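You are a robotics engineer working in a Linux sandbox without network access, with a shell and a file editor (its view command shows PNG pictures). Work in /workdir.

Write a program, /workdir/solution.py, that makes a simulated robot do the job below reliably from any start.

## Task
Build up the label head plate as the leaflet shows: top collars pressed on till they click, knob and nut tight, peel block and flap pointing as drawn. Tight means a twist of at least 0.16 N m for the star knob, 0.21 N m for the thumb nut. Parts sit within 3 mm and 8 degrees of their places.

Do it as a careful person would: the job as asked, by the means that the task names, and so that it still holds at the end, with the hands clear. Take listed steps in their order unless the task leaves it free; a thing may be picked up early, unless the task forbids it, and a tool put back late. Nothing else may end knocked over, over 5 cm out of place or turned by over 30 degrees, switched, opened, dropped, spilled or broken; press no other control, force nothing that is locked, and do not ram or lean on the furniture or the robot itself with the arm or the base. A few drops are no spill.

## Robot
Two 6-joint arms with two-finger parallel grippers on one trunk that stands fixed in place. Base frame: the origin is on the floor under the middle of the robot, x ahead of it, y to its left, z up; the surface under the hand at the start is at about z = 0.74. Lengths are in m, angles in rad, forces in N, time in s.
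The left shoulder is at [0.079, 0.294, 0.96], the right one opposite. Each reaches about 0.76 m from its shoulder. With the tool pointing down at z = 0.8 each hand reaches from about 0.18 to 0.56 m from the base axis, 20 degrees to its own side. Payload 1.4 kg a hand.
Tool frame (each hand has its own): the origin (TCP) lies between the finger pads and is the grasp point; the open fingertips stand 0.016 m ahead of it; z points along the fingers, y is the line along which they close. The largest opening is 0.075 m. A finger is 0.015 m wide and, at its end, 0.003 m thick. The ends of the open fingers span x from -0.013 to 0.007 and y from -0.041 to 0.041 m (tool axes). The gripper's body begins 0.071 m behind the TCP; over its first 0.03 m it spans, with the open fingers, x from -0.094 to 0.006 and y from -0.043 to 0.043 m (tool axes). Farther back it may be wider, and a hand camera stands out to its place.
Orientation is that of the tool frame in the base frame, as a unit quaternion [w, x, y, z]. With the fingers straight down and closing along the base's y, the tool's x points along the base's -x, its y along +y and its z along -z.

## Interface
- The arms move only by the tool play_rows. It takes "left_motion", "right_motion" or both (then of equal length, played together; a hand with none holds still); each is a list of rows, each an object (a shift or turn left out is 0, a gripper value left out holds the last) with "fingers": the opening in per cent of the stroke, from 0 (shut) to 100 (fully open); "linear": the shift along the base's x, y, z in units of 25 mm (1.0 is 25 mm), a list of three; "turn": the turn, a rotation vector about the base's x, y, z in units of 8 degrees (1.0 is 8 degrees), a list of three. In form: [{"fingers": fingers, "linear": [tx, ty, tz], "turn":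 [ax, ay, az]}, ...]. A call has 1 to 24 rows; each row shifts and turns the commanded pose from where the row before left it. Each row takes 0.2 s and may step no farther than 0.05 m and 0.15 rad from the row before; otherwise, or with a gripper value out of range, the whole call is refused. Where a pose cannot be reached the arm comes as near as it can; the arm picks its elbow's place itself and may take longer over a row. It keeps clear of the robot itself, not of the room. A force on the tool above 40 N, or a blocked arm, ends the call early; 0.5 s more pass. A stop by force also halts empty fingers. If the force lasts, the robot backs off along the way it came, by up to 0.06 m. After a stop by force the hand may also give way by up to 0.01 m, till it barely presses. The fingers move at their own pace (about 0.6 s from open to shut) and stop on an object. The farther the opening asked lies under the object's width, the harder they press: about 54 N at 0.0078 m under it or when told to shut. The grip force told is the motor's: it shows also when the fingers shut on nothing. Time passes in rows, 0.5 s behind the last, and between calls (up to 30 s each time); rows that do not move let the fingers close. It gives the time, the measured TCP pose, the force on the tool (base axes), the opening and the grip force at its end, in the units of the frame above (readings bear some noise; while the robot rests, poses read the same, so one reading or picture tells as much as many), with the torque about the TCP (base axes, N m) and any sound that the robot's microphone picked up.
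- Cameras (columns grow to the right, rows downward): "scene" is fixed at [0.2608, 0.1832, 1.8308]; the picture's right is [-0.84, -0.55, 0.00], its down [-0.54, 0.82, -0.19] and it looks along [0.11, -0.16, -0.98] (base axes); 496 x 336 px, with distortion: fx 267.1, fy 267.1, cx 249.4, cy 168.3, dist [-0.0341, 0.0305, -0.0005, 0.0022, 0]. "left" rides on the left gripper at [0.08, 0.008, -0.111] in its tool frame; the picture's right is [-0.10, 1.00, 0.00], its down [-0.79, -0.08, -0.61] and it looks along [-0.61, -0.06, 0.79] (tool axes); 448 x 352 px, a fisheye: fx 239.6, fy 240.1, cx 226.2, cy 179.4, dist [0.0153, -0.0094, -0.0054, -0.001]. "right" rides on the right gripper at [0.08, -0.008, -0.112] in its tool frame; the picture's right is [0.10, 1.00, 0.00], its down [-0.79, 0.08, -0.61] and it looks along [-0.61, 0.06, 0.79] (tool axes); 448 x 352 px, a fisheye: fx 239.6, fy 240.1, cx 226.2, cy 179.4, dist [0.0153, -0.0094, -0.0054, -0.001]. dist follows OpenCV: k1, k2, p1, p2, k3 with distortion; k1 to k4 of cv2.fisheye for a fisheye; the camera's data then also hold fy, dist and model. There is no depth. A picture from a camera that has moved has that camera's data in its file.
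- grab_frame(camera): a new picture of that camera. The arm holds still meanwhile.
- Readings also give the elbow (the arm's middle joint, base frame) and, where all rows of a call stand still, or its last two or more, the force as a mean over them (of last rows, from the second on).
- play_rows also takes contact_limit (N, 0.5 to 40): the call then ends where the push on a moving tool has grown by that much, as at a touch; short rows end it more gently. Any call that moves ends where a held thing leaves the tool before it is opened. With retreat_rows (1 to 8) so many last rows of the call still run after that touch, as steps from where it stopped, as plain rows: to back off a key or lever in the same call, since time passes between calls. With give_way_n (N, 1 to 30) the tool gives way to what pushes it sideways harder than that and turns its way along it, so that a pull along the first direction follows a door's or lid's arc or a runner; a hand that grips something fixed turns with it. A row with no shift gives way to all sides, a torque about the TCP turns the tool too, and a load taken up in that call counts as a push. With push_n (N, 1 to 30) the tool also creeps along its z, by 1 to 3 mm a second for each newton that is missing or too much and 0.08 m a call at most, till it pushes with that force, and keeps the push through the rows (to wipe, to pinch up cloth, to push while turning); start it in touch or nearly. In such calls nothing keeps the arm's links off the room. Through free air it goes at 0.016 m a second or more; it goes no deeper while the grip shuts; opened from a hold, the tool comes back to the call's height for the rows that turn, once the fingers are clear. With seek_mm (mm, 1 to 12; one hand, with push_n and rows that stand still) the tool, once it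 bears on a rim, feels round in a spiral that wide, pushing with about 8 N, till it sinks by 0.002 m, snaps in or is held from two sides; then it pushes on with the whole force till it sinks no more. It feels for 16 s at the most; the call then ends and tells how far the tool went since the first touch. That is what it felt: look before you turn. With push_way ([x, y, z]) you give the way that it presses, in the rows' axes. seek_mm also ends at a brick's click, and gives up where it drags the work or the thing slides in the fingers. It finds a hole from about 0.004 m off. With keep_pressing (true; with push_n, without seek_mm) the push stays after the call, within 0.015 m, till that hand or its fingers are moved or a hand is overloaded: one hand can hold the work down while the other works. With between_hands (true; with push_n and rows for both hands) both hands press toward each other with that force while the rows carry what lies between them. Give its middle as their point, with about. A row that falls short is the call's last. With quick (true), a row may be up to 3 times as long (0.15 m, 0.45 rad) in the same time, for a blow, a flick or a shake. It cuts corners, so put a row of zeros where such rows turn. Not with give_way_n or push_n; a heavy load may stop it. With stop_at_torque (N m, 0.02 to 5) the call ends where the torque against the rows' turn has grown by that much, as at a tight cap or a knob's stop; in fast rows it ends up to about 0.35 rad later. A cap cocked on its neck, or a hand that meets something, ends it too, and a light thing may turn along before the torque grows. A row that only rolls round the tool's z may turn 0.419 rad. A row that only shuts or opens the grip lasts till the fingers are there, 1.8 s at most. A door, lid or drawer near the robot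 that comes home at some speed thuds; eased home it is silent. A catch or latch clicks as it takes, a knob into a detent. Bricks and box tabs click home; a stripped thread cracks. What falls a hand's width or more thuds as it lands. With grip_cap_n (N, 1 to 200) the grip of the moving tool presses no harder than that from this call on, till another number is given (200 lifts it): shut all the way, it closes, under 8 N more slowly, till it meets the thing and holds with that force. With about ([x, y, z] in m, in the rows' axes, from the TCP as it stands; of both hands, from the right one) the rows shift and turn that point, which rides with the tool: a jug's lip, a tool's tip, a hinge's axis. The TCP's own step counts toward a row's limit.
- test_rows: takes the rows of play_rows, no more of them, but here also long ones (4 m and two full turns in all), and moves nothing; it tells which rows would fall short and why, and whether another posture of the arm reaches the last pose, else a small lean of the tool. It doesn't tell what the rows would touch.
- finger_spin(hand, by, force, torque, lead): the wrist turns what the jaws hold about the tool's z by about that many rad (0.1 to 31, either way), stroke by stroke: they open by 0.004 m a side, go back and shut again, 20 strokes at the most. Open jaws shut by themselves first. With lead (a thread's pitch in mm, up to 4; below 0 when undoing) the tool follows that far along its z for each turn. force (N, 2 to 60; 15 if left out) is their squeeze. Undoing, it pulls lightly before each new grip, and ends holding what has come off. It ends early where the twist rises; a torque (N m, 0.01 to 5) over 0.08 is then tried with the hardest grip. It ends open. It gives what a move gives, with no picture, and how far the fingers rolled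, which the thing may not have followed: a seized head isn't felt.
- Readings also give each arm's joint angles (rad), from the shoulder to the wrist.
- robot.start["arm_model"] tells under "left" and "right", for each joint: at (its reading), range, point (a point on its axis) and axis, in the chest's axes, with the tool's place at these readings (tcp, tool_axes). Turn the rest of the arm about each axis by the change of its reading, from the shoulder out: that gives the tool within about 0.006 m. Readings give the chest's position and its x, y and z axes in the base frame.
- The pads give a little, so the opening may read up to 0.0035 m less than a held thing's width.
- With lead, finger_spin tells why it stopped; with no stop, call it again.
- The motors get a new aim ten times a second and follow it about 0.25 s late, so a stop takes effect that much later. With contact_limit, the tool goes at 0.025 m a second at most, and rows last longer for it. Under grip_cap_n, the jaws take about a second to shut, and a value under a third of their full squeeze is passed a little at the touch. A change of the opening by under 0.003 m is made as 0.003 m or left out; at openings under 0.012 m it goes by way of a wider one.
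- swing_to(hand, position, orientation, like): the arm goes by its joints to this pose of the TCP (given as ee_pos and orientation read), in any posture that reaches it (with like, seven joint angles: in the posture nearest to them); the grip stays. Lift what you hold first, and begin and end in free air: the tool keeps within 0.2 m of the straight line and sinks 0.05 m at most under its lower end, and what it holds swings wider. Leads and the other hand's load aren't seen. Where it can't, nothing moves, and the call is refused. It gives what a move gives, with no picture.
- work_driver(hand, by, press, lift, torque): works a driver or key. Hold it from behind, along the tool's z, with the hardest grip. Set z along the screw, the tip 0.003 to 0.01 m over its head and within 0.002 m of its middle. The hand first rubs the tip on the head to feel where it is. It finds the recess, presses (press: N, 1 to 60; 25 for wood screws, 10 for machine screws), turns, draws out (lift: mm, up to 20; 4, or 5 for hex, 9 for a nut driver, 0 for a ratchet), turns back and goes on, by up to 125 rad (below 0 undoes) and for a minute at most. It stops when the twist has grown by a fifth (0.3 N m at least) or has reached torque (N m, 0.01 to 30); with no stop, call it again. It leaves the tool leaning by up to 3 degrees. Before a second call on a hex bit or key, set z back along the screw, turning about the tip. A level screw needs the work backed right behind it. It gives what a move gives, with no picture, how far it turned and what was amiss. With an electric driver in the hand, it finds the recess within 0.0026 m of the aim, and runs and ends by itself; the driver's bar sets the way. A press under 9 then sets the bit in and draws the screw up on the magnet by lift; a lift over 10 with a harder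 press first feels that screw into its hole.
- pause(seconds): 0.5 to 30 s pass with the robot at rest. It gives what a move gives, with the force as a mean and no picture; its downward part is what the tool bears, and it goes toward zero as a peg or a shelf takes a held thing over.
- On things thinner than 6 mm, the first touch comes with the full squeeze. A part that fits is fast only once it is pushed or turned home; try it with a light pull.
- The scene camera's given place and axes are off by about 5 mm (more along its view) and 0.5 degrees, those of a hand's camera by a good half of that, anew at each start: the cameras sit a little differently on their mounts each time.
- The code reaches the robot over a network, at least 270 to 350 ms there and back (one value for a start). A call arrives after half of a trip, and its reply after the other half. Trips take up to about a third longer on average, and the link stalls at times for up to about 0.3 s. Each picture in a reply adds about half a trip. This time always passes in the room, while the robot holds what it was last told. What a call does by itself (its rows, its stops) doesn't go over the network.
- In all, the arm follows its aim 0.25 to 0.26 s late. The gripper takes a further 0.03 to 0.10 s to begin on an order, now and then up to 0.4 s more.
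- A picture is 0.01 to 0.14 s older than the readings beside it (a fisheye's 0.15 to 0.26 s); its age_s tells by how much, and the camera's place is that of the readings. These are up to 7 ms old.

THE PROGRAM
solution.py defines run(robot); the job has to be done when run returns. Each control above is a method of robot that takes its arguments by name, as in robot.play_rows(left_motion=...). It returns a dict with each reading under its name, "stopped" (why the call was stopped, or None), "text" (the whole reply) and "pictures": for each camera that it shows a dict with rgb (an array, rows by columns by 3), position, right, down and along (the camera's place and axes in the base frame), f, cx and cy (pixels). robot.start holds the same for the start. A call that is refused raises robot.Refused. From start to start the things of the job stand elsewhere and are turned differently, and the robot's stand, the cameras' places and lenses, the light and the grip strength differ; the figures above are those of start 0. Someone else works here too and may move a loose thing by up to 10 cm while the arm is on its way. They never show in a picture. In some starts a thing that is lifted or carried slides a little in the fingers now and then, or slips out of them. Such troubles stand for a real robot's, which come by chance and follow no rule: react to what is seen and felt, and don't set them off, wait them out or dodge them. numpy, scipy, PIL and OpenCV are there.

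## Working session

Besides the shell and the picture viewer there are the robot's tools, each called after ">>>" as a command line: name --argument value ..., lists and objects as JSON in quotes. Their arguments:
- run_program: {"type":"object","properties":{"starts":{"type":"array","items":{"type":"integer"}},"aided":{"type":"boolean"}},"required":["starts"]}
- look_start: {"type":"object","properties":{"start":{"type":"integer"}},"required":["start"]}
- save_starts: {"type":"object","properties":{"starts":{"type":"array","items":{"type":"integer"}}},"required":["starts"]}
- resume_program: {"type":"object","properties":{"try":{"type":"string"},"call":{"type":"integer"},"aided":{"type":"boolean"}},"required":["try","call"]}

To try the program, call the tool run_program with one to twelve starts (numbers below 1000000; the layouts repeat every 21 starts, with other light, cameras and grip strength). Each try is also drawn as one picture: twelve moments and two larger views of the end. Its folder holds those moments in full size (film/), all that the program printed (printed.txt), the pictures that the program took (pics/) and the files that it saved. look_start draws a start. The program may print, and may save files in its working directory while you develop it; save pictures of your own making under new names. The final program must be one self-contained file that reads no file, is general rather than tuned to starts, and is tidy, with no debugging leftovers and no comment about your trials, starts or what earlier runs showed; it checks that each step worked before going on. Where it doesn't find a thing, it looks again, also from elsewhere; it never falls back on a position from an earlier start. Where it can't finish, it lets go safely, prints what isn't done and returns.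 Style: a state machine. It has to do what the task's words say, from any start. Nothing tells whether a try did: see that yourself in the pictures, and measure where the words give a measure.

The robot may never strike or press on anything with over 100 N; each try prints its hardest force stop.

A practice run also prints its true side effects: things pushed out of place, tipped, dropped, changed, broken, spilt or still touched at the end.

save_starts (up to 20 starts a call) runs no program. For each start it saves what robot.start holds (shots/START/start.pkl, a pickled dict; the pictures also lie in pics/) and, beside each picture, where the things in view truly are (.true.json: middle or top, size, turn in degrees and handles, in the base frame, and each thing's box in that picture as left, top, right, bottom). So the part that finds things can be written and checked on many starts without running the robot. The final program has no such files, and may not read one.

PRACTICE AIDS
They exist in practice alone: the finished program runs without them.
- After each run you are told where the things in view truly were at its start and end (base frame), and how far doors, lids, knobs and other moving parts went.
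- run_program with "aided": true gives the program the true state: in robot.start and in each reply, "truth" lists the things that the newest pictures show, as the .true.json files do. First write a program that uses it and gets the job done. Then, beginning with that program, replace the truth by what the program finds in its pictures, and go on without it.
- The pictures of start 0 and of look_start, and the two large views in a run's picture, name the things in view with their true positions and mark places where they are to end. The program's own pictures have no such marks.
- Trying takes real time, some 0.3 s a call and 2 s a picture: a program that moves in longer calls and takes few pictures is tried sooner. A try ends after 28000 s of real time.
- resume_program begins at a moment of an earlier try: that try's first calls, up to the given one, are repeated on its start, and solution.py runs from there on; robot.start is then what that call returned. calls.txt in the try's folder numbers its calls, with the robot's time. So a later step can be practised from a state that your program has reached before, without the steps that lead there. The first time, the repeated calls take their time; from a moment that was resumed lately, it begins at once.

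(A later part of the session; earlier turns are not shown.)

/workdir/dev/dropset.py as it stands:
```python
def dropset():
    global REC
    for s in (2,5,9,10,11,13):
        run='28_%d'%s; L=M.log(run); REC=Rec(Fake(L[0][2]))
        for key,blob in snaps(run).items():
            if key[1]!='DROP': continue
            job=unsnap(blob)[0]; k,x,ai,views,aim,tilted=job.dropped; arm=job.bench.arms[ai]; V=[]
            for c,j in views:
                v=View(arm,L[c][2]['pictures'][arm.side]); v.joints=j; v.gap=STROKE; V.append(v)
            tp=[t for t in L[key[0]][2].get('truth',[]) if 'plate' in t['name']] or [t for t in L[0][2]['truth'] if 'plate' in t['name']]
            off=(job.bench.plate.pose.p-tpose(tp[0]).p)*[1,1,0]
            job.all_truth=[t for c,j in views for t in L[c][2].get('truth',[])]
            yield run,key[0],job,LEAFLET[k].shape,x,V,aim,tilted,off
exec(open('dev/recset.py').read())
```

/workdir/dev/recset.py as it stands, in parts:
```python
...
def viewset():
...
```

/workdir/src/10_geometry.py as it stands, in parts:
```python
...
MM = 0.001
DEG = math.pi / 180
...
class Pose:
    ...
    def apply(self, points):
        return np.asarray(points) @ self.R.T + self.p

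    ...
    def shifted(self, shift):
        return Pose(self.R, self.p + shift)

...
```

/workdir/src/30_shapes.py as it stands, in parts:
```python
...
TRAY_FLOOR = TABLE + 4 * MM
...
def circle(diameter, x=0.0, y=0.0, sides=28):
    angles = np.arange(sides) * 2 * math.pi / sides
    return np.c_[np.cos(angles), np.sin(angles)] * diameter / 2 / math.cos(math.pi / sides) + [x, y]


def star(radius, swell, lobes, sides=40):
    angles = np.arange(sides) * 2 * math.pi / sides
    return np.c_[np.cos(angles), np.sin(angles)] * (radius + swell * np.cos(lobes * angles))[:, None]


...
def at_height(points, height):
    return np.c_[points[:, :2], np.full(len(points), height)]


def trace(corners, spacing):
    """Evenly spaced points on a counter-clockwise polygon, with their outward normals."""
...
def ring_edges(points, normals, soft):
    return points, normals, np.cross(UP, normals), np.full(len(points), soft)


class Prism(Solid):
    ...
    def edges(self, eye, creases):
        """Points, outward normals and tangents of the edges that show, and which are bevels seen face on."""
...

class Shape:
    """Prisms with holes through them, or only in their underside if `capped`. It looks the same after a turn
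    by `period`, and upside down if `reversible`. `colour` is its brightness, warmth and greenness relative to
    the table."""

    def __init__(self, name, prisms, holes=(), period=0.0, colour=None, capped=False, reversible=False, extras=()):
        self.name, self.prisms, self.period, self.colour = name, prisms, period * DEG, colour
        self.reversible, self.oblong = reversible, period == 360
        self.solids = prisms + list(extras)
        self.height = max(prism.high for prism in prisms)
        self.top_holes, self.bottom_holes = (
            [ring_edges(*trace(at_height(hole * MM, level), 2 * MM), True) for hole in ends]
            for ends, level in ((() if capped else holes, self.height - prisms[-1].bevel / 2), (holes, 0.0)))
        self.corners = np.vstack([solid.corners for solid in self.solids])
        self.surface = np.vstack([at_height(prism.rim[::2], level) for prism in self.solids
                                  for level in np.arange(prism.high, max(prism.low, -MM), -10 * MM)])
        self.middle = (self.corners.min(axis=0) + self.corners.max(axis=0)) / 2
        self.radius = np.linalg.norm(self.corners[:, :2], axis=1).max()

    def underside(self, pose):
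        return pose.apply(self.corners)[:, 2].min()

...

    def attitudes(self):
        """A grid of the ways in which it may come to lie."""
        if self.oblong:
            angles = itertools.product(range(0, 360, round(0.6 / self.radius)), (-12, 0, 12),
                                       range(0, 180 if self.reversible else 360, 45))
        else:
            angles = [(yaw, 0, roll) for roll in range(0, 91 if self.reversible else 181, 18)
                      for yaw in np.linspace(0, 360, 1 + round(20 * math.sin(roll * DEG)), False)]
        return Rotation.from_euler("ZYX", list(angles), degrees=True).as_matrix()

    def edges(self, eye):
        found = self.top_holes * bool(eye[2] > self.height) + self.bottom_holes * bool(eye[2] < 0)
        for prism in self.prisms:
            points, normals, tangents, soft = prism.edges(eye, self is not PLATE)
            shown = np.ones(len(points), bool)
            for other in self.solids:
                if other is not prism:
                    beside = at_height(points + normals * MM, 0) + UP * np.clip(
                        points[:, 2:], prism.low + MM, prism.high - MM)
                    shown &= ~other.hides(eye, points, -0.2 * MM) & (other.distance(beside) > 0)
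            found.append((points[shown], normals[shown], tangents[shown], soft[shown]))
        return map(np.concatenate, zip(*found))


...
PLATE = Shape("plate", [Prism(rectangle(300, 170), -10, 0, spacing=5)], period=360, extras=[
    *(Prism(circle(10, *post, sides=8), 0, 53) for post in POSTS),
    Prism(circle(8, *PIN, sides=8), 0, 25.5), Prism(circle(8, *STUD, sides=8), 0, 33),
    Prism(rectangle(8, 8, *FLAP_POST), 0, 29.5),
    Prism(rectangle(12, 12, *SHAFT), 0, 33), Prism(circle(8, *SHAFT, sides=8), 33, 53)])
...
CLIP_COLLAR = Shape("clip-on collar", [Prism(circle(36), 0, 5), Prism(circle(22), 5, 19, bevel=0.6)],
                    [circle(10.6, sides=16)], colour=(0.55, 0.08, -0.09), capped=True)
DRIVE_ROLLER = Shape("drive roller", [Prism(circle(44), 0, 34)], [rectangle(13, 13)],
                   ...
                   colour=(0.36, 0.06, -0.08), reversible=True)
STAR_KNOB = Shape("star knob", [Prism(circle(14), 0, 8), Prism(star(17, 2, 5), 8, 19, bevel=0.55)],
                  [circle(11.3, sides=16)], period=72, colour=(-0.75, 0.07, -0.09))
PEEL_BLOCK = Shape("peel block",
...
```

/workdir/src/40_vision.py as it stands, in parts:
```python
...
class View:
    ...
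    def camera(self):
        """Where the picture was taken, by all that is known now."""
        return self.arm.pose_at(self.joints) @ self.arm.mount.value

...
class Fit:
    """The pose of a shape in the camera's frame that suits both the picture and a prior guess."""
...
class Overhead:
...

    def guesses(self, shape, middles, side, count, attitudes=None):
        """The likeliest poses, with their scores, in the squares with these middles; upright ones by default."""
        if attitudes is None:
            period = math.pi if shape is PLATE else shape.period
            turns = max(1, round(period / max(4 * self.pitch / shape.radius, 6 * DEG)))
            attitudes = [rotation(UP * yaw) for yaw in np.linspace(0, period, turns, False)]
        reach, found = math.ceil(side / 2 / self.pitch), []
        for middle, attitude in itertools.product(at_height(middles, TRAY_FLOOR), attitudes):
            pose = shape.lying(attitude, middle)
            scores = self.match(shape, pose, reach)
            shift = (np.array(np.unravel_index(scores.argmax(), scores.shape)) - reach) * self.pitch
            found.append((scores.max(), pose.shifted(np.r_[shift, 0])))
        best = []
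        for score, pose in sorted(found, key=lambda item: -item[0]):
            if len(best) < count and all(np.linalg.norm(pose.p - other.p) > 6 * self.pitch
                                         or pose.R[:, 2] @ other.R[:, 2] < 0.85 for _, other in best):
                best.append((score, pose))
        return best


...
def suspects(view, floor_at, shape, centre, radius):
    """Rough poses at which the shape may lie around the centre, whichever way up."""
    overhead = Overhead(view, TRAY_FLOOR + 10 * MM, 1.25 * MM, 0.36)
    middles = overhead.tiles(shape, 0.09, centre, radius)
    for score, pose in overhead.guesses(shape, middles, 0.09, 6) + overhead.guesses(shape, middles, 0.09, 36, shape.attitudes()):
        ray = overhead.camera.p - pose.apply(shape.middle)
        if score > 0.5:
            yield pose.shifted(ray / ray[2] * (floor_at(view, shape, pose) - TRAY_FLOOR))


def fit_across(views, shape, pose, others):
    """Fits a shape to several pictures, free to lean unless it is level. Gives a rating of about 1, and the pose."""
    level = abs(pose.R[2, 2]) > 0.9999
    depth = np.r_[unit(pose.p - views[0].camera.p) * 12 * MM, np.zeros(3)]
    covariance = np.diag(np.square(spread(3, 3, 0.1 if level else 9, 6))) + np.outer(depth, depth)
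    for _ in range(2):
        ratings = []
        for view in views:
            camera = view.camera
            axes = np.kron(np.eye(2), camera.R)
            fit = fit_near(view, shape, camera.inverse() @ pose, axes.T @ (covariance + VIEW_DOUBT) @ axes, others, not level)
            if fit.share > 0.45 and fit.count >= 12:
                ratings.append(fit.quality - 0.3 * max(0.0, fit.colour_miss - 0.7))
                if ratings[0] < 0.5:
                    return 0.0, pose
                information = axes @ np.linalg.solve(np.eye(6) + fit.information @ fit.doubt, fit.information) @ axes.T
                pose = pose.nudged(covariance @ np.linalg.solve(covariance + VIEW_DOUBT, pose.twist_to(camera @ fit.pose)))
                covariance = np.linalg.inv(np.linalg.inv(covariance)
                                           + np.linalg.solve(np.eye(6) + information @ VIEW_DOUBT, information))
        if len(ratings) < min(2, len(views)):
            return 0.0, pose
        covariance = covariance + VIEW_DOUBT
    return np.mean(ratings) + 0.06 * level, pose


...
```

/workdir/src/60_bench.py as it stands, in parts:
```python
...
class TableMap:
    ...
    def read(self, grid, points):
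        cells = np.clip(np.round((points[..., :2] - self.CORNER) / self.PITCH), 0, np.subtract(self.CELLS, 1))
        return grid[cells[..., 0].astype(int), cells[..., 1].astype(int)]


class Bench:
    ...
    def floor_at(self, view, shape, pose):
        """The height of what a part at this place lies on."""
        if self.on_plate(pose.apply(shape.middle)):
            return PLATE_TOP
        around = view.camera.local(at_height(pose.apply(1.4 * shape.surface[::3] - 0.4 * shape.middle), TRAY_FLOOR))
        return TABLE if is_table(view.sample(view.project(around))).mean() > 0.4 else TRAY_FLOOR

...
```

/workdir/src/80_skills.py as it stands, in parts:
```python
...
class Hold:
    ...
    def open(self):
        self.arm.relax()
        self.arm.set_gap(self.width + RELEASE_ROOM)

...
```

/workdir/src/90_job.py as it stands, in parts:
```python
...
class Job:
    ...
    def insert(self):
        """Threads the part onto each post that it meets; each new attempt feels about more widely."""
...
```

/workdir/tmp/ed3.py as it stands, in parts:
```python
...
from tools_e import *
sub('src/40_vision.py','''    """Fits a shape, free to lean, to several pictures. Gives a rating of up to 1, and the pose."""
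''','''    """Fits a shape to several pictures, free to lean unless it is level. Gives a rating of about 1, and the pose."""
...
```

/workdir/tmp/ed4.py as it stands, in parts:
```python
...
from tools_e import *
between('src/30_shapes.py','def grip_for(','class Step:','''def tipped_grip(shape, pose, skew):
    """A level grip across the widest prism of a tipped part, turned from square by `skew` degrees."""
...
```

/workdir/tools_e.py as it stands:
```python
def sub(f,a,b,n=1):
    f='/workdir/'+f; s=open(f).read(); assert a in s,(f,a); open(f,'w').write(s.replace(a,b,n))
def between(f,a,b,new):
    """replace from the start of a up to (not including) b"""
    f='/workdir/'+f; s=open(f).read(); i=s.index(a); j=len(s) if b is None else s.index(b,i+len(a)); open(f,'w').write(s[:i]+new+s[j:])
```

View /workdir/tmp/a.png

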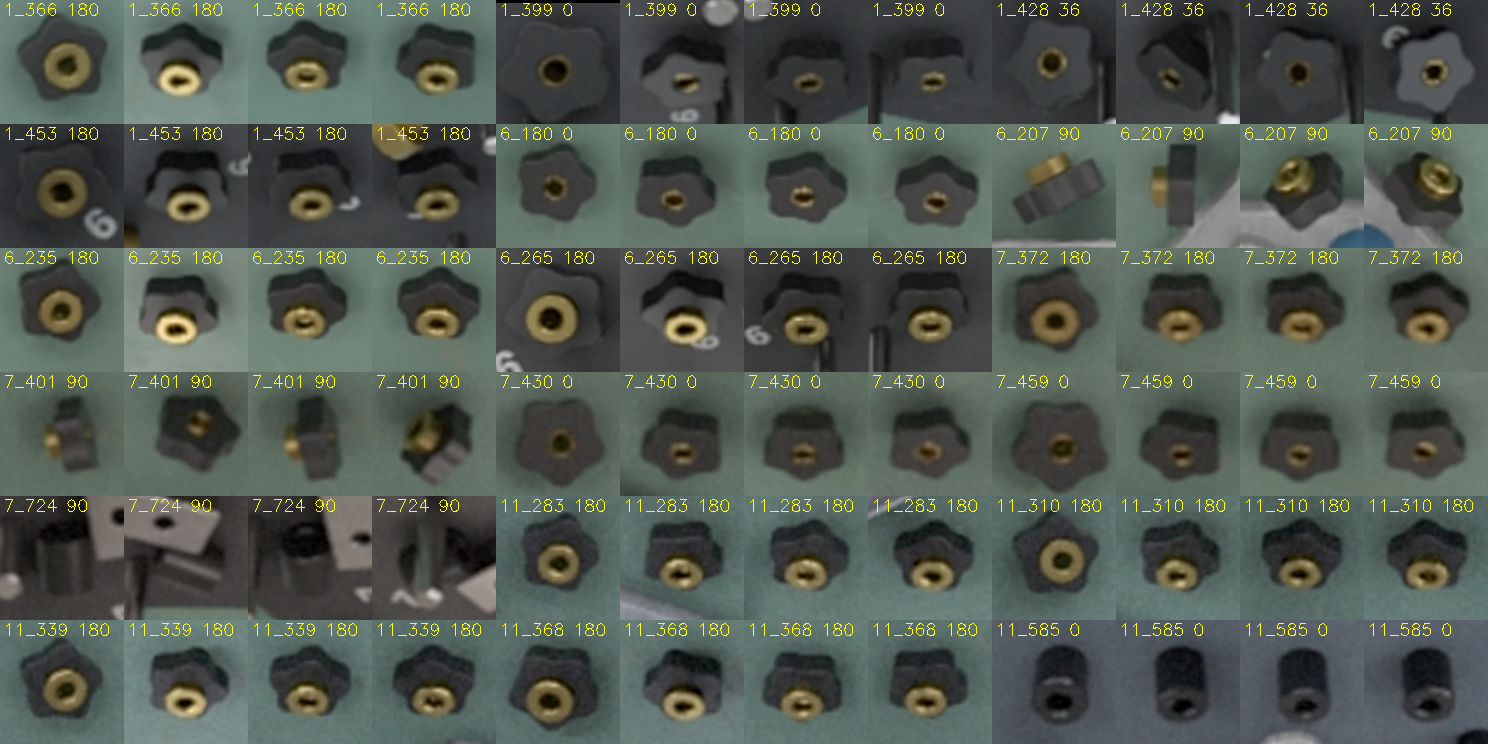

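```bash
cd /workdir && cat > tmp/ed6.py <<'E'
import sys; sys.path.insert(0,'/workdir')
from tools_e import *
between('src/30_shapes.py','class Shape:','        self.corners = np.vstack','''class Shape:
    """Prisms with holes in their underside, and the same in their top unless `top_holes` are given. It looks the
    same after a turn by `period`, and upside down if `reversible`. `colour` is its brightness, warmth and
    greenness relative to the table."""

    def __init__(self, name, prisms, holes=(), top_holes=None, period=0.0, colour=None, reversible=False, extras=()):
        self.name, self.prisms, self.period, self.colour = name, prisms, period * DEG, colour
        self.reversible, self.oblong = reversible, period == 360
        self.solids = prisms + list(extras)
        self.height = max(prism.high for prism in prisms)
        ends = (holes, 0.0), (holes if top_holes is None else top_holes, self.height - prisms[-1].bevel / 2)
        self.bottom_holes, self.top_holes = ([ring_edges(*trace(at_height(hole * MM, level), 2 * MM), True)
                                              for hole in outlines] for outlines, level in ends)
''')
between('src/30_shapes.py','    def attitudes(self)','    def edges(self, eye):\n        found = self.top','''    def level_attitudes(self, step, flipped=False):
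        """The upright attitudes whose outlines differ by about `step`, and if asked those upside down."""
        period = math.pi if self is PLATE else self.period
        yaws = np.linspace(0, period, max(1, round(period / max(step / self.radius, 6 * DEG))), False)
        rolls = [0, math.pi][:1 + (flipped and not self.reversible)]
        return Rotation.from_euler("ZX", list(itertools.product(yaws, rolls))).as_matrix()

    def tipped_attitudes(self):
        """A grid of the other ways in which it may come to lie."""
        if self.oblong:
            return Rotation.from_euler("ZYX", list(itertools.product(
                range(0, 360, round(0.6 / self.radius)), (-12, 0, 12), range(0, 180 if self.reversible else 360, 45))),
                degrees=True).as_matrix()
        return Rotation.from_euler("ZXZ", [
            (yaw, lean, spin) for lean in range(18, 91 if self.reversible else 163, 18)
            for yaw in np.linspace(0, 360, 1 + round(20 * math.sin(lean * DEG)), False)
            for spin in ((0, 24, 48) if self is STAR_KNOB else (0,))], degrees=True).as_matrix()

''')
sub('src/30_shapes.py','[circle(10.6, sides=16)], colour=(0.55, 0.08, -0.09), capped=True)','[circle(10.6, sides=16)], [], colour=(0.55, 0.08, -0.09))')
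sub('src/30_shapes.py','''[Prism(circle(14), 0, 8), Prism(star(17, 2, 5), 8, 19, bevel=0.55)],
                  [circle(11.3, sides=16)],''','''[Prism(circle(18), 0, 8), Prism(star(17, 2, 5), 8, 19, bevel=0.55)],
                  [circle(9, sides=16)], [circle(11.3, sides=16)],''')
between('src/40_vision.py','    def guesses(','        reach, found =','''    def guesses(self, shape, middles, side, count, attitudes=None):
        """The likeliest poses, with their scores, in the squares with these middles; upright ones by default."""
        if attitudes is None:
            attitudes = shape.level_attitudes(4 * self.pitch)
''')
between('src/40_vision.py','    for score, pose in overhead.guesses(shape, middles, 0.09, 6)','def fit_across','''    for count, attitudes in ((10, shape.level_attitudes(5 * MM, True)), (30, shape.tipped_attitudes())):
        for score, pose in overhead.guesses(shape, middles, 0.09, count, attitudes):
            ray = overhead.camera.p - pose.apply(shape.middle)
            if score > 0.42:
                yield pose.shifted(ray / ray[2] * (floor_at(view, shape, pose) - TRAY_FLOOR))


''')
E
python tmp/ed6.py
cat > dev/t_s3.py <<'E'
# dump all rated candidates for tuning
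exec(open('dev/lib.py').read()); exec(open('dev/dropset.py').read())
Fit.__init__=_fit
part=int(sys.argv[1]); only=sys.argv[2:]; out=[]
for n,(run,c,job,sh,x,V,aim,tilted,off) in enumerate(viewset()):
    if n%2!=part or (only and not any(o in sh.name or o=='%s_%d'%(run[3:],c) for o in only)): continue
    b=job.bench; tc=np.array(x['centre'])+off; known=[t for t in (b.plate,*b.parts) if t.found]
    def d(p): return np.linalg.norm(p.apply(sh.middle)-tc)*1e3
    def le(p):
        a=p.lean/DEG; return min(abs(a-x['tilt']),abs(180-a-x['tilt']) if sh.reversible else 999)
    vs=[V[4],V[3],V[5]]; R=[]
    for first in range(2):
        for g in suspects(vs[first],b.floor_at,sh,tc+[.004,.003,0],.03):
            r,p=fit_across(vs[first:]+vs[:first],sh,g,[t for t in known if t is b.plate or np.linalg.norm(t.pose.p-g.p)<.1])
            if r>0: R.append((r,d(p),le(p),p.lean/DEG,(sh.underside(p)-b.floor_at(vs[0],sh,p))*1e3))
    R.sort(reverse=True); f=lambda L:' '.join('%.2f d%.0f l%.0f z%.1f;'%(r[0],r[1],r[3],r[4]) for r in L)
    print(sh.name[:5],x['tilt'],'%s_%d'%(run[3:],c),'GOOD',f([r for r in R if r[1]<8 and r[2]<15][:1]),'BAD',f([r for r in R if not(r[1]<8 and r[2]<15)][:1]),flush=True)
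E
cat > dev/ts3.sh <<'E'
python dev/t_s3.py 0 "$@" > tmp/s0.txt & python dev/t_s3.py 1 "$@" > tmp/s1.txt; wait; cat tmp/s0.txt tmp/s1.txt | sort
E
time sh dev/ts3.sh star thumb
```

```text
star  0 1_399 GOOD 0.70 d2 l0 z0.3; BAD 0.42 d18 l37 z-15.8;
star  0 6_180 GOOD 0.91 d2 l0 z-0.2; BAD 0.66 d8 l180 z7.7;
star  0 7_430 GOOD 0.90 d3 l0 z0.1; BAD 0.64 d9 l180 z7.9;
star  0 7_459 GOOD 0.90 d3 l0 z0.4; BAD 0.66 d9 l180 z7.9;
star  180 11_283 GOOD 0.83 d2 l180 z-1.0; BAD 0.89 d7 l0 z-7.2;
star  180 11_310 GOOD 0.84 d2 l180 z-0.7; BAD 0.89 d7 l0 z-7.1;
star  180 11_339 GOOD 0.85 d3 l180 z1.1; BAD 0.91 d5 l0 z-5.4;
star  180 11_368 GOOD 0.77 d4 l180 z0.5; BAD 0.83 d5 l0 z-4.9;
star  180 1_366 GOOD 0.81 d1 l180 z0.3; BAD 0.90 d6 l0 z-6.1;
star  180 1_453 GOOD 0.45 d5 l180 z-3.4; BAD 0.74 d6 l0 z-6.7;
star  180 6_235 GOOD 0.82 d3 l180 z0.4; BAD 0.90 d7 l0 z-5.9;
star  180 6_265 GOOD 0.73 d2 l180 z-1.1; BAD 0.53 d10 l0 z-9.8;
star  180 7_372 GOOD 0.77 d3 l180 z-0.4; BAD 0.89 d7 l0 z-7.6;
star  36 1_428 GOOD 0.71 d2 l36 z0.3; BAD 0.37 d5 l52 z-2.6;
star  90 6_207 GOOD  BAD 0.49 d13 l89 z6.4;
star  90 7_401 GOOD 0.55 d2 l89 z-1.0; BAD 0.40 d5 l57 z-1.6;
thumb 0 1_237 GOOD 1.01 d2 l0 z0.8; BAD 0.68 d3 l47 z-2.6;
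thumb 0 7_267 GOOD 0.98 d2 l0 z-0.8; BAD 0.65 d4 l47 z-3.9;
thumb 0 7_324 GOOD 0.90 d2 l0 z-0.1; BAD 0.62 d5 l53 z-4.1;
thumb 180 1_180 GOOD 0.89 d2 l180 z0.5; BAD 0.97 d6 l0 z-5.2;
thumb 180 1_208 GOOD 0.89 d1 l180 z0.0; BAD 0.93 d6 l0 z-5.7;
thumb 180 1_267 GOOD 0.91 d1 l180 z-0.8; BAD 0.95 d7 l0 z-6.5;
thumb 180 7_239 GOOD 0.85 d3 l180 z-5.3; BAD 0.96 d7 l0 z-10.7;
thumb 180 7_296 GOOD 0.86 d1 l180 z0.9; BAD 0.88 d5 l0 z-5.1;
thumb 90 1_295 GOOD 0.53 d3 l87 z0.5; BAD 0.53 d6 l54 z0.4;
thumb 90 1_326 GOOD 0.40 d7 l97 z-3.1; BAD 0.51 d6 l115 z2.5;
real	2m16.910s
user	3m16.596s
sys	0m2.109s
```

```bash
cd /workdir && ls && wc -l src/*.py && cat build.sh && cat src/00_head.py src/10_geometry.py src/20_belief.py src/30_shapes.py
```

```text
build.sh
dev
pics
runs
shots
solution.py
src
src_bak_027
start0
tmp
tools_e.py
tools_m.py
    13 src/00_head.py
   178 src/10_geometry.py
   119 src/20_belief.py
   235 src/30_shapes.py
   363 src/40_vision.py
   188 src/50_arm.py
   247 src/60_bench.py
   270 src/70_plan.py
   186 src/80_skills.py
   343 src/90_job.py
  2142 total
#!/bin/sh
# build.sh final | dev | exp FILE | lib
cd /workdir
case $1 in
 final) cat src/*.py > solution.py;;
 dev) cat src/*.py dev/harness.py $2 > solution.py;;
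 lib) cat src/*.py > tmp/sol.$$; mv tmp/sol.$$ tmp/sol.py;;
esac
"""Builds up the label head plate in the order of its leaflet."""

import collections
import enum
import itertools
import math

import cv2
import numpy as np
from scipy.ndimage import gaussian_filter1d
from scipy.spatial import ConvexHull
from scipy.spatial.transform import Rotation

# ----------------------------------------------------------------------------------------------
# Geometry
# ----------------------------------------------------------------------------------------------

MM = 0.001
DEG = math.pi / 180
UP = np.array([0.0, 0.0, 1.0])
TOOL_DOWN = np.diag([-1.0, 1.0, -1.0])


def rotation(vector):
    return cv2.Rodrigues(np.asarray(vector, float))[0]


def rotation_vector(matrix):
    return Rotation.from_matrix(matrix).as_rotvec()


def wrap(angle, period=2 * math.pi):
    return (angle + period / 2) % period - period / 2


def unit(vectors):
    return vectors / np.maximum(np.linalg.norm(vectors, axis=-1, keepdims=True), 1e-12)


def direction(angle):
    return np.array([math.cos(angle), math.sin(angle), 0.0])


def bearing(vector):
    return math.atan2(vector[1], vector[0])


def angle_between(first, second):
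    return math.acos(np.clip(unit(first) @ unit(second), -1, 1))


class Pose:
    """A rigid placement: rotation matrix R and position p."""

    def __init__(self, R, p):
        self.R, self.p = np.array(R, float), np.array(p, float)

    @classmethod
    def level(cls, position, yaw=0.0):
        return cls(rotation(UP * yaw), position)

    @classmethod
    def tool(cls, position, heading, tilt=0.0):
        """Fingers down, their tips leaning by tilt towards heading, the camera on the other side."""
        return cls(rotation(UP * heading) @ rotation([0, -tilt, 0]) @ TOOL_DOWN, position)

    def __matmul__(self, other):
        return Pose(self.R @ other.R, self.R @ other.p + self.p)

    def inverse(self):
        return Pose(self.R.T, -self.R.T @ self.p)

    def apply(self, points):
        return np.asarray(points) @ self.R.T + self.p

    def local(self, points):
        return (np.asarray(points) - self.p) @ self.R

    def shifted(self, shift):
        return Pose(self.R, self.p + shift)

    def raised(self, height):
        return self.shifted(UP * height)

    def turned(self, point, angle):
        """Turned about the vertical through the point."""
        return Pose.level(point, angle) @ self.shifted(-point)

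    def nudged(self, twist):
        return Pose(rotation(twist[3:]) @ self.R, self.p + twist[:3])

    def twist_to(self, other):
        return np.r_[other.p - self.p, rotation_vector(other.R @ self.R.T)]

    @property
    def yaw(self):
        return bearing(self.R[:, 0])

    @property
    def lean(self):
        return angle_between(self.R[:, 2], UP)


class Solid:
    """A convex volume around the given corners."""

    def __init__(self, corners):
        self.corners = np.asarray(corners, float)
        planes = np.unique(ConvexHull(self.corners).equations.round(6), axis=0)
        self.normals, self.offsets = planes[:, :3], planes[:, 3]

    def distance(self, points):
        """A lower bound of each point's distance; negative inside."""
        return (points @ self.normals.T + self.offsets).max(axis=-1)

    def hides(self, eye, points, margin):
        """Whether the volume, grown by margin, lies between the eye and each point."""
        start = self.normals @ eye + self.offsets - margin
        slope = (points - eye) @ self.normals.T
        crossing = -start / np.where(np.abs(slope) < 1e-12, 1e-12, slope)
        enter = np.where(slope < 0, crossing, 0.0).max(axis=-1)
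        leave = np.where(slope >= 0, crossing, 1.0).min(axis=-1)
        return np.maximum(enter, 0.0) < np.minimum(leave, 1.0)


class Chain:
    """Nominal kinematics of one arm: a turret, three parallel pitch joints, a yaw and a roll."""

    JOINTS = [0, 1, 3, 4, 5, 6]

    def __init__(self, model, chest):
        self.zero = np.array(model["at"])[self.JOINTS]
        self.limits = np.array(model["range"])[self.JOINTS]
        self.points = chest.apply(np.array(model["point"])[self.JOINTS])
        self.axes = unit(np.array(model["axis"])[self.JOINTS] @ chest.R.T)
        axes = Rotation.from_matrix(np.array(model["tool_axes"]).T).as_matrix()
        self.tool = chest @ Pose(axes, model["tcp"])
        self.base = self.points[0]
        self.outward = np.cross(self.axes[1], UP)
        wrist = self.points[5] + self.axes[5] * ((self.points[4] - self.points[5]) @ self.axes[5])
        self.wrist_in_tool = self.tool.local(wrist)
        flat = [complex((p - self.base) @ self.outward, p[2]) for p in (*self.points[1:4], wrist)]
        self.shoulder = flat[0]
        self.links = np.diff(flat)
        self.wrist_zero = self._wrist_angles(self.tool.R, self.outward)

    def frames(self, joints):
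        """The tool's pose, and each joint's point and axis."""
        link, points, axes = Pose(np.eye(3), np.zeros(3)), [], []
        for point, axis, angle in zip(self.points, self.axes, joints - self.zero):
            points.append(link.apply(point))
            axes.append(link.R @ axis)
            turn = rotation(axis * angle)
            link = link @ Pose(turn, point - turn @ point)
        return link @ self.tool, np.array(points), np.array(axes)

    def forward(self, joints):
        return self.frames(joints)[0]

    @staticmethod
    def _wrist_angles(R, outward):
        """Pitch, sideways swing and roll of the tool relative to the arm's plane."""
        across = np.cross(UP, outward)
        along = R[:, 2]
        return np.array([math.atan2(along @ outward, -along[2]),
                         math.asin(np.clip(along @ across, -1, 1)),
                         math.atan2(R[:, 0] @ across, R[:, 1] @ across)])

    def solve(self, pose):
        """Elbow-up joint angles for a pose, and the stretch that is left (below 0: out of reach)."""
        wrist = pose.apply(self.wrist_in_tool) - self.base * [1, 1, 0]
        outward = unit(wrist * [1, 1, 0])
        pitch, swing, roll = self._wrist_angles(pose.R, outward) - self.wrist_zero
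        span = complex(wrist @ outward, wrist[2]) - self.shoulder - self.links[2] * np.exp(1j * pitch)
        upper, fore = np.abs(self.links[:2])
        spare = upper + fore - abs(span)
        rise = math.acos(np.clip((upper ** 2 + abs(span) ** 2 - fore ** 2) / (2 * upper * abs(span)), -1, 1))
        upper_link = span / abs(span) * np.exp(1j * rise) * upper
        first = np.angle(upper_link / self.links[0])
        second = np.angle((span - upper_link) / self.links[1])
        signs = np.sign([self.axes[0] @ UP, -1, -1, -1, self.axes[4] @ self.outward,
                         self.axes[5] @ self.tool.R[:, 2]])
        change = [wrap(bearing(outward) - bearing(self.outward)), first, second - first, pitch - second,
                  swing, roll]
        joints = self.zero + signs * change
        joints[5] = wrap(joints[5])
        return joints, spare

    def room(self, joints):
        """The least angle to a joint's stop."""
        return min((joints - self.limits[:, 0]).min(), (self.limits[:, 1] - joints).min())


# ----------------------------------------------------------------------------------------------
# Belief: one Kalman filter over the arms' calibration and the poses of all things
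# ----------------------------------------------------------------------------------------------

def spread(across, vertical, lean, yaw):
    """Standard deviations of a pose, given in mm and degrees."""
    return np.array([across * MM, across * MM, vertical * MM, lean * DEG, lean * DEG, yaw * DEG])


class Variable:
    """Six numbers of the belief: a Pose or a vector."""

    def __init__(self, value, slot):
        self.value, self.slot = value, slot

    def set(self, origin, change):
        self.value = origin.nudged(change) if isinstance(origin, Pose) else origin + change


class Belief:
    def __init__(self):
        self.variables = []
        self.covariance = np.zeros((0, 0))

    def new(self, value, sigma):
        size = len(self.covariance)
        variable = Variable(value, slice(size, size + 6))
        self.variables.append(variable)
        self.covariance = np.pad(self.covariance, (0, 6))
        self.loosen(variable, sigma)
        return variable

    def loosen(self, variable, sigma):
        self.covariance[variable.slot, variable.slot] += np.diag(np.square(sigma))

    def fade(self, variable, kept, sigma):
        """Keeps only a share of each number's past; the rest is new and unknown by sigma."""
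        self.covariance[variable.slot] *= kept[:, None]
        self.covariance[:, variable.slot] *= kept
        self.loosen(variable, sigma * np.sqrt(1 - kept ** 2))

    def reset(self, variable, value, sigma):
        variable.value = value
        self.fade(variable, np.zeros(6), sigma)

    def redefine(self, variable, function, inputs):
        """Makes the variable stand for a pose that is a function of other variables."""
        jacobian = self.jacobian(function, inputs)
        variable.value = function()
        self.covariance[variable.slot] = jacobian @ self.covariance
        self.covariance[:, variable.slot] = self.covariance @ jacobian.T

    def jacobian(self, function, inputs, step=1e-5):
        jacobian, pose = np.zeros((6, len(self.covariance))), function()
        for variable in inputs:
            origin = variable.value
            for column, change in enumerate(np.eye(6) * step, variable.slot.start):
                variable.set(origin, change)
                jacobian[:, column] = pose.twist_to(function()) / step
            variable.value = origin
        return jacobian

    def uncertainty(self, function, inputs):
        jacobian = self.jacobian(function, inputs)
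        return jacobian @ self.covariance @ jacobian.T

    def fuse(self, function, inputs, measured, information, slope=np.zeros(6)):
        """Takes in a measurement of a pose, whose cost is quadratic in the twist from `measured`."""
        origins = [variable.value for variable in self.variables]
        change = np.zeros(len(self.covariance))
        for _ in range(2):
            jacobian = self.jacobian(function, inputs)
            shared = self.covariance @ jacobian.T
            gain = shared @ np.linalg.inv(np.eye(6) + information @ jacobian @ shared)
            change = -gain @ (slope + information @ (measured.twist_to(function()) - jacobian @ change))
            for variable, origin in zip(self.variables, origins):
                variable.set(origin, change[variable.slot])
        self.covariance -= gain @ information @ shared.T
        self.covariance = (self.covariance + self.covariance.T) / 2


class Thing:
    """A rigid thing that stands free, sits on another thing or is held by an arm."""

    def __init__(self, shape, belief):
        self.shape, self.belief = shape, belief
        self.variable = belief.new(Pose.level(np.zeros(3)), np.zeros(6))
        self.parent = None
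        self.found = False

    @property
    def pose(self):
        return self.parent.pose @ self.variable.value if self.parent else self.variable.value

    @property
    def inputs(self):
        return {self.variable} | (self.parent.inputs if self.parent else set())

    def put(self, pose, sigma, parent=None):
        self.parent, self.found = parent, True
        self.belief.reset(self.variable, pose, sigma)

    def attach(self, parent):
        """Hands the thing over to another parent, right where it is."""
        if parent:
            self.belief.redefine(self.variable, lambda: parent.pose.inverse() @ self.pose,
                                 self.inputs | parent.inputs)
        else:
            self.belief.redefine(self.variable, lambda: self.pose, self.inputs)
        self.parent = parent

    def loosen(self, sigma):
        self.belief.loosen(self.variable, sigma)

    def constrain(self, pose, sigma):
        """Takes in what is known of the pose in the parent's frame; an infinite sigma leaves it open."""
        self.belief.fuse(lambda: self.variable.value, {self.variable}, pose, np.diag(1 / np.square(sigma)))


# ----------------------------------------------------------------------------------------------
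# Shapes (sizes in mm; a part's origin is under the middle of its hole, the plate's on its top face)
# ----------------------------------------------------------------------------------------------

TABLE = 0.740
TRAY_FLOOR = TABLE + 4 * MM
TRAY_RIM = TABLE + 14 * MM
PLATE_TOP = TABLE + 15 * MM
TIPPED = 7 * DEG


def circle(diameter, x=0.0, y=0.0, sides=28):
    angles = np.arange(sides) * 2 * math.pi / sides
    return np.c_[np.cos(angles), np.sin(angles)] * diameter / 2 / math.cos(math.pi / sides) + [x, y]


def star(radius, swell, lobes, sides=40):
    angles = np.arange(sides) * 2 * math.pi / sides
    return np.c_[np.cos(angles), np.sin(angles)] * (radius + swell * np.cos(lobes * angles))[:, None]


def rectangle(length, width, x=0.0, y=0.0):
    return np.array([[-1, -1], [1, -1], [1, 1], [-1, 1]]) * [length / 2, width / 2] + [x, y]


def at_height(points, height):
    return np.c_[points[:, :2], np.full(len(points), height)]


def trace(corners, spacing):
    """Evenly spaced points on a counter-clockwise polygon, with their outward normals."""
    points, normals = [], []
    for start, end in zip(corners, np.roll(corners, -1, axis=0)):
        count = max(1, round(np.linalg.norm(end - start) / spacing))
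        points += [start + (end - start) * (k + 0.5) / count for k in range(count)]
        normals += [np.cross(unit(end - start), UP)] * count
    return np.array(points), np.array(normals)


def ring_edges(points, normals, soft):
    return points, normals, np.cross(UP, normals), np.full(len(points), soft)


class Prism(Solid):
    def __init__(self, outline, low, high, bevel=0.0, spacing=2.5):
        outline = np.asarray(outline, float) * MM
        self.low, self.high, self.bevel = low * MM, high * MM, bevel * MM
        self.top = at_height(outline, self.high)
        super().__init__(np.r_[self.top, at_height(outline, self.low)])
        self.rim, self.outward = trace(self.top, spacing * MM)
        self.side_normals = np.cross(unit(np.roll(self.top, -1, axis=0) - self.top), UP)
        self.levels = np.arange(self.low + spacing * MM, self.high - spacing * MM / 2, spacing * MM)

    def edges(self, eye, creases):
        """Points, outward normals and tangents of the edges that show, and which are bevels seen face on."""
        found = []
        for level, way in ((self.high, UP), (self.low, -UP)):
            rim = at_height(self.rim, level)
            frontal, above = ((eye - rim) * self.outward).sum(axis=1), (eye - rim) @ way
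            side, end, bevel = frontal > 0, above > 0, frontal + above > 0
            outline = rim - self.bevel * np.where((bevel != end)[:, None], self.outward, way)
            middle = rim - self.bevel * (self.outward + way) / 2
            found += [ring_edges(outline[side != end], self.outward[side != end], False),
                      ring_edges(middle[side & end & creases], self.outward[side & end & creases], True)]
        front = ((eye - self.top) * self.side_normals).sum(axis=1) > 0
        for k in np.flatnonzero(front != np.roll(front, 1)):
            count = len(self.levels)
            normal = unit(self.side_normals[k] + self.side_normals[k - 1])
            found.append((np.c_[np.tile(self.top[k, :2], (count, 1)), self.levels],
                          np.tile(normal, (count, 1)), np.tile(UP, (count, 1)), np.zeros(count, bool)))
        return map(np.concatenate, zip(*found))


class Shape:
    """Prisms with holes in their underside, and the same in their top unless `top_holes` are given. It looks the
    same after a turn by `period`, and upside down if `reversible`. `colour` is its brightness, warmth and
    greenness relative to the table."""

    def __init__(self, name, prisms, holes=(), top_holes=None, period=0.0, colour=None, reversible=False, extras=()):
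        self.name, self.prisms, self.period, self.colour = name, prisms, period * DEG, colour
        self.reversible, self.oblong = reversible, period == 360
        self.solids = prisms + list(extras)
        self.height = max(prism.high for prism in prisms)
        ends = (holes, 0.0), (holes if top_holes is None else top_holes, self.height - prisms[-1].bevel / 2)
        self.bottom_holes, self.top_holes = ([ring_edges(*trace(at_height(hole * MM, level), 2 * MM), True)
                                              for hole in outlines] for outlines, level in ends)
        self.corners = np.vstack([solid.corners for solid in self.solids])
        self.surface = np.vstack([at_height(prism.rim[::2], level) for prism in self.solids
                                  for level in np.arange(prism.high, max(prism.low, -MM), -10 * MM)])
        self.middle = (self.corners.min(axis=0) + self.corners.max(axis=0)) / 2
        self.radius = np.linalg.norm(self.corners[:, :2], axis=1).max()

    def underside(self, pose):
        return pose.apply(self.corners)[:, 2].min()

    def lying(self, attitude, point):
        """The pose in which the shape, turned to this attitude, rests on the point."""
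        pose = Pose(attitude, point - attitude @ self.middle)
        return pose.raised(point[2] - self.underside(pose))

    def level_attitudes(self, step, flipped=False):
        """The upright attitudes whose outlines differ by about `step`, and if asked those upside down."""
        period = math.pi if self is PLATE else self.period
        yaws = np.linspace(0, period, max(1, round(period / max(step / self.radius, 6 * DEG))), False)
        rolls = [0, math.pi][:1 + (flipped and not self.reversible)]
        return Rotation.from_euler("ZX", list(itertools.product(yaws, rolls))).as_matrix()

    def tipped_attitudes(self):
        """A grid of the other ways in which it may come to lie."""
        if self.oblong:
            return Rotation.from_euler("ZYX", list(itertools.product(
                range(0, 360, round(0.6 / self.radius)), (-12, 0, 12), range(0, 180 if self.reversible else 360, 45))),
                degrees=True).as_matrix()
        return Rotation.from_euler("ZXZ", [
            (yaw, lean, spin) for lean in range(18, 91 if self.reversible else 163, 18)
            for yaw in np.linspace(0, 360, 1 + round(20 * math.sin(lean * DEG)), False)
            for spin in ((0, 24, 48) if self is STAR_KNOB else (0,))], degrees=True).as_matrix()

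    def edges(self, eye):
        found = self.top_holes * bool(eye[2] > self.height) + self.bottom_holes * bool(eye[2] < 0)
        for prism in self.prisms:
            points, normals, tangents, soft = prism.edges(eye, self is not PLATE)
            shown = np.ones(len(points), bool)
            for other in self.solids:
                if other is not prism:
                    beside = at_height(points + normals * MM, 0) + UP * np.clip(
                        points[:, 2:], prism.low + MM, prism.high - MM)
                    shown &= ~other.hides(eye, points, -0.2 * MM) & (other.distance(beside) > 0)
            found.append((points[shown], normals[shown], tangents[shown], soft[shown]))
        return map(np.concatenate, zip(*found))


POSTS = [(-118, 46), (-78, -42), (-22, 46)]
PIN, STUD, FLAP_POST, SHAFT = (-4, -44), (50, -44), (116, -44), (92, 42)
DIGITS = [(-91.2, 28.8), (-51.3, -61.1), (4.8, 27.4)]

PLATE = Shape("plate", [Prism(rectangle(300, 170), -10, 0, spacing=5)], period=360, extras=[
    *(Prism(circle(10, *post, sides=8), 0, 53) for post in POSTS),
    Prism(circle(8, *PIN, sides=8), 0, 25.5), Prism(circle(8, *STUD, sides=8), 0, 33),
    Prism(rectangle(8, 8, *FLAP_POST), 0, 29.5),
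    Prism(rectangle(12, 12, *SHAFT), 0, 33), Prism(circle(8, *SHAFT, sides=8), 33, 53)])
FLAT_COLLAR = Shape("flat collar", [Prism(circle(36.2), 0, 12, bevel=0.5)], [circle(10.6, sides=16)],
                    colour=(0.72, 0.08, -0.09), reversible=True)
GUIDE_ROLLER = Shape("guide roller", [Prism(circle(23), 0, 26, bevel=0.5)], [circle(10.6, sides=16)],
                     colour=(-1.05, 0.04, -0.09), reversible=True)
CLIP_COLLAR = Shape("clip-on collar", [Prism(circle(36), 0, 5), Prism(circle(22), 5, 19, bevel=0.6)],
                    [circle(10.6, sides=16)], [], colour=(0.55, 0.08, -0.09))
DRIVE_ROLLER = Shape("drive roller", [Prism(circle(44), 0, 34)], [rectangle(13, 13)],
                     period=90, colour=(0.0, -0.41, -0.01), reversible=True)
CLAMP_DISC = Shape("clamp disc", [Prism(circle(34.3), 0, 9, bevel=0.65)], [circle(8.8, sides=16)],
                   colour=(0.36, 0.06, -0.08), reversible=True)
STAR_KNOB = Shape("star knob", [Prism(circle(18), 0, 8), Prism(star(17, 2, 5), 8, 19, bevel=0.55)],
                  [circle(9, sides=16)], [circle(11.3, sides=16)], period=72, colour=(-0.75, 0.07, -0.09))
PEEL_BLOCK = Shape("peel block",
                   [Prism([(-18, -12.25), (89.5, -12.25), (89.5, -6), (68, 12.25), (-18, 12.25)], 0, 18)],
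                   [circle(8.4, sides=16), circle(8.4, 54, sides=16)], period=360, colour=(0.04, 0.10, -0.09))
THUMB_NUT = Shape("thumb nut", [Prism(circle(16), 0, 6), Prism(circle(27.3), 6, 16)], [circle(9, sides=16)],
                  colour=(-0.18, 0.46, 0.02))
FLAP = Shape("flap", [Prism(rectangle(40.5, 3, 30.25), 1, 25), Prism(circle(21.9), 0, 26, bevel=0.5)],
             [rectangle(8.5, 8.5)], period=360, colour=(0.15, 0.25, -0.11), reversible=True)

FINGER = np.array([(7, 0, 16), (7, 3, 16), (-5, 0, 16), (-5, 3, 16), (7, 25, -54), (7, 25, -70), (7, 0, -70),
                   (-60, 0, -60), (-60, 25, -60), (-20, 0, -3)]) * MM
FINGERS = [Solid(FINGER), Solid(FINGER * [1, -1, 1])]
PALM = Solid(np.array([(x, y, z) for x in (-94, 8) for y in (-62, 62) for z in (-64, -170)]) * MM)
HAND_CAMERA = Solid(np.array([(x, y, z) for x in (62, 100) for y in (-22, 22) for z in (-102, -140)]) * MM)
PAD = np.array([0, 0, 10]) * MM


def hand_solids(tool, gap):
    half = tool.R[:, 1] * gap / 2
    return [(FINGERS[0], tool.shifted(half)), (FINGERS[1], tool.shifted(-half)), (PALM, tool)]


def grip_at(point, heading, tilt=0.0):
    """The tool's pose with the ends of its pads on both sides of the point."""
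    tool = Pose.tool(point, heading, tilt)
    return tool.shifted(-tool.R @ PAD)


class Grip:
    """Where a shape is taken, what the opening then reads, the headings that suit it (None: any), and how
    high the fingertips stay over its underside."""

    def __init__(self, x, height, width, headings=None, clearance=1.5):
        self.point, self.width, self.clearance = np.array([x, 0, height]) * MM, width * MM, clearance * MM
        self.headings = headings and np.array(headings) * DEG


GRIPS = {FLAT_COLLAR: Grip(0, 8, 34.3), GUIDE_ROLLER: Grip(0, 17, 21.5), CLIP_COLLAR: Grip(0, 15, 20.8, clearance=8.5),
         DRIVE_ROLLER: Grip(0, 22, 42.8), CLAMP_DISC: Grip(0, 7.5, 32), STAR_KNOB: Grip(0, 13, 34.4),
         PEEL_BLOCK: Grip(27, 11, 23.6, [0, 180]), THUMB_NUT: Grip(0, 11, 26.5),
         FLAP: Grip(0, 16, 20.8, [0, 180, 20, -20, 160, -160, 36, -36, 144, -144])}


def tipped_grip(shape, pose, skew):
    """A level grip across the widest prism of a tipped part, turned from square by `skew` degrees."""
    prism = max(shape.prisms, key=lambda prism: np.ptp(prism.top[:, 1]))
    heading = skew + bearing(pose.R[:, 0 if shape.oblong else 2]) / DEG
    closing = direction((heading + 90) * DEG) @ pose.R
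    heading -= pose.yaw / DEG * shape.oblong
    spans = shape.corners @ closing
    grip = Grip(GRIPS[shape].point[0] / MM, (prism.low + prism.high) / 2 / MM, np.ptp(spans) / MM - 1.5,
                [heading, heading + 180] if shape.oblong or pose.lean < math.pi - TIPPED else None, 2.0)
    grip.point += closing * ((spans.min() + spans.max()) / 2 - grip.point @ closing)
    return grip


class Step:
    """One step of the leaflet. The part meets posts at the heights `entries`, slides down to `rest`
    and ends at `seat`. `yaws` are the turns on the plate that are right (None: any)."""

    def __init__(self, shape, place, entries, seat, rest=None, yaws=None, square=False, clicks=False, twist=None):
        self.shape, self.place, self.entries = shape, np.array([*place, 0]) * MM, np.array(entries) * MM
        self.seat, self.rest = seat * MM, (seat if rest is None else rest) * MM
        self.any_yaw = yaws is None
        self.yaws = np.array(range(0, 360, 10) if yaws is None else yaws) * DEG
        self.square, self.clicks, self.twist = square, clicks, twist

    def on_plate(self, height, yaw=0.0):
        return Pose.level(self.place + UP * height, yaw)


THREAD_PITCH = 1.25 * MM
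LEAFLET = [*(Step(FLAT_COLLAR, post, [53], 0) for post in POSTS),
           *(Step(GUIDE_ROLLER, post, [53], 12) for post in POSTS),
           *(Step(CLIP_COLLAR, post, [53], 38, rest=39, clicks=True) for post in POSTS),
           Step(DRIVE_ROLLER, SHAFT, [53, 33], 0, yaws=[0, 90, 180, 270], square=True),
           Step(CLAMP_DISC, SHAFT, [53], 34),
           Step(STAR_KNOB, SHAFT, [53], 43, rest=51, twist=0.16),
           Step(PEEL_BLOCK, PIN, [33, 25.5], 0, yaws=[0]),
           Step(THUMB_NUT, STUD, [33], 18, rest=25, twist=0.21),
           Step(FLAP, FLAP_POST, [29.5], 0, yaws=[0], square=True)]
```

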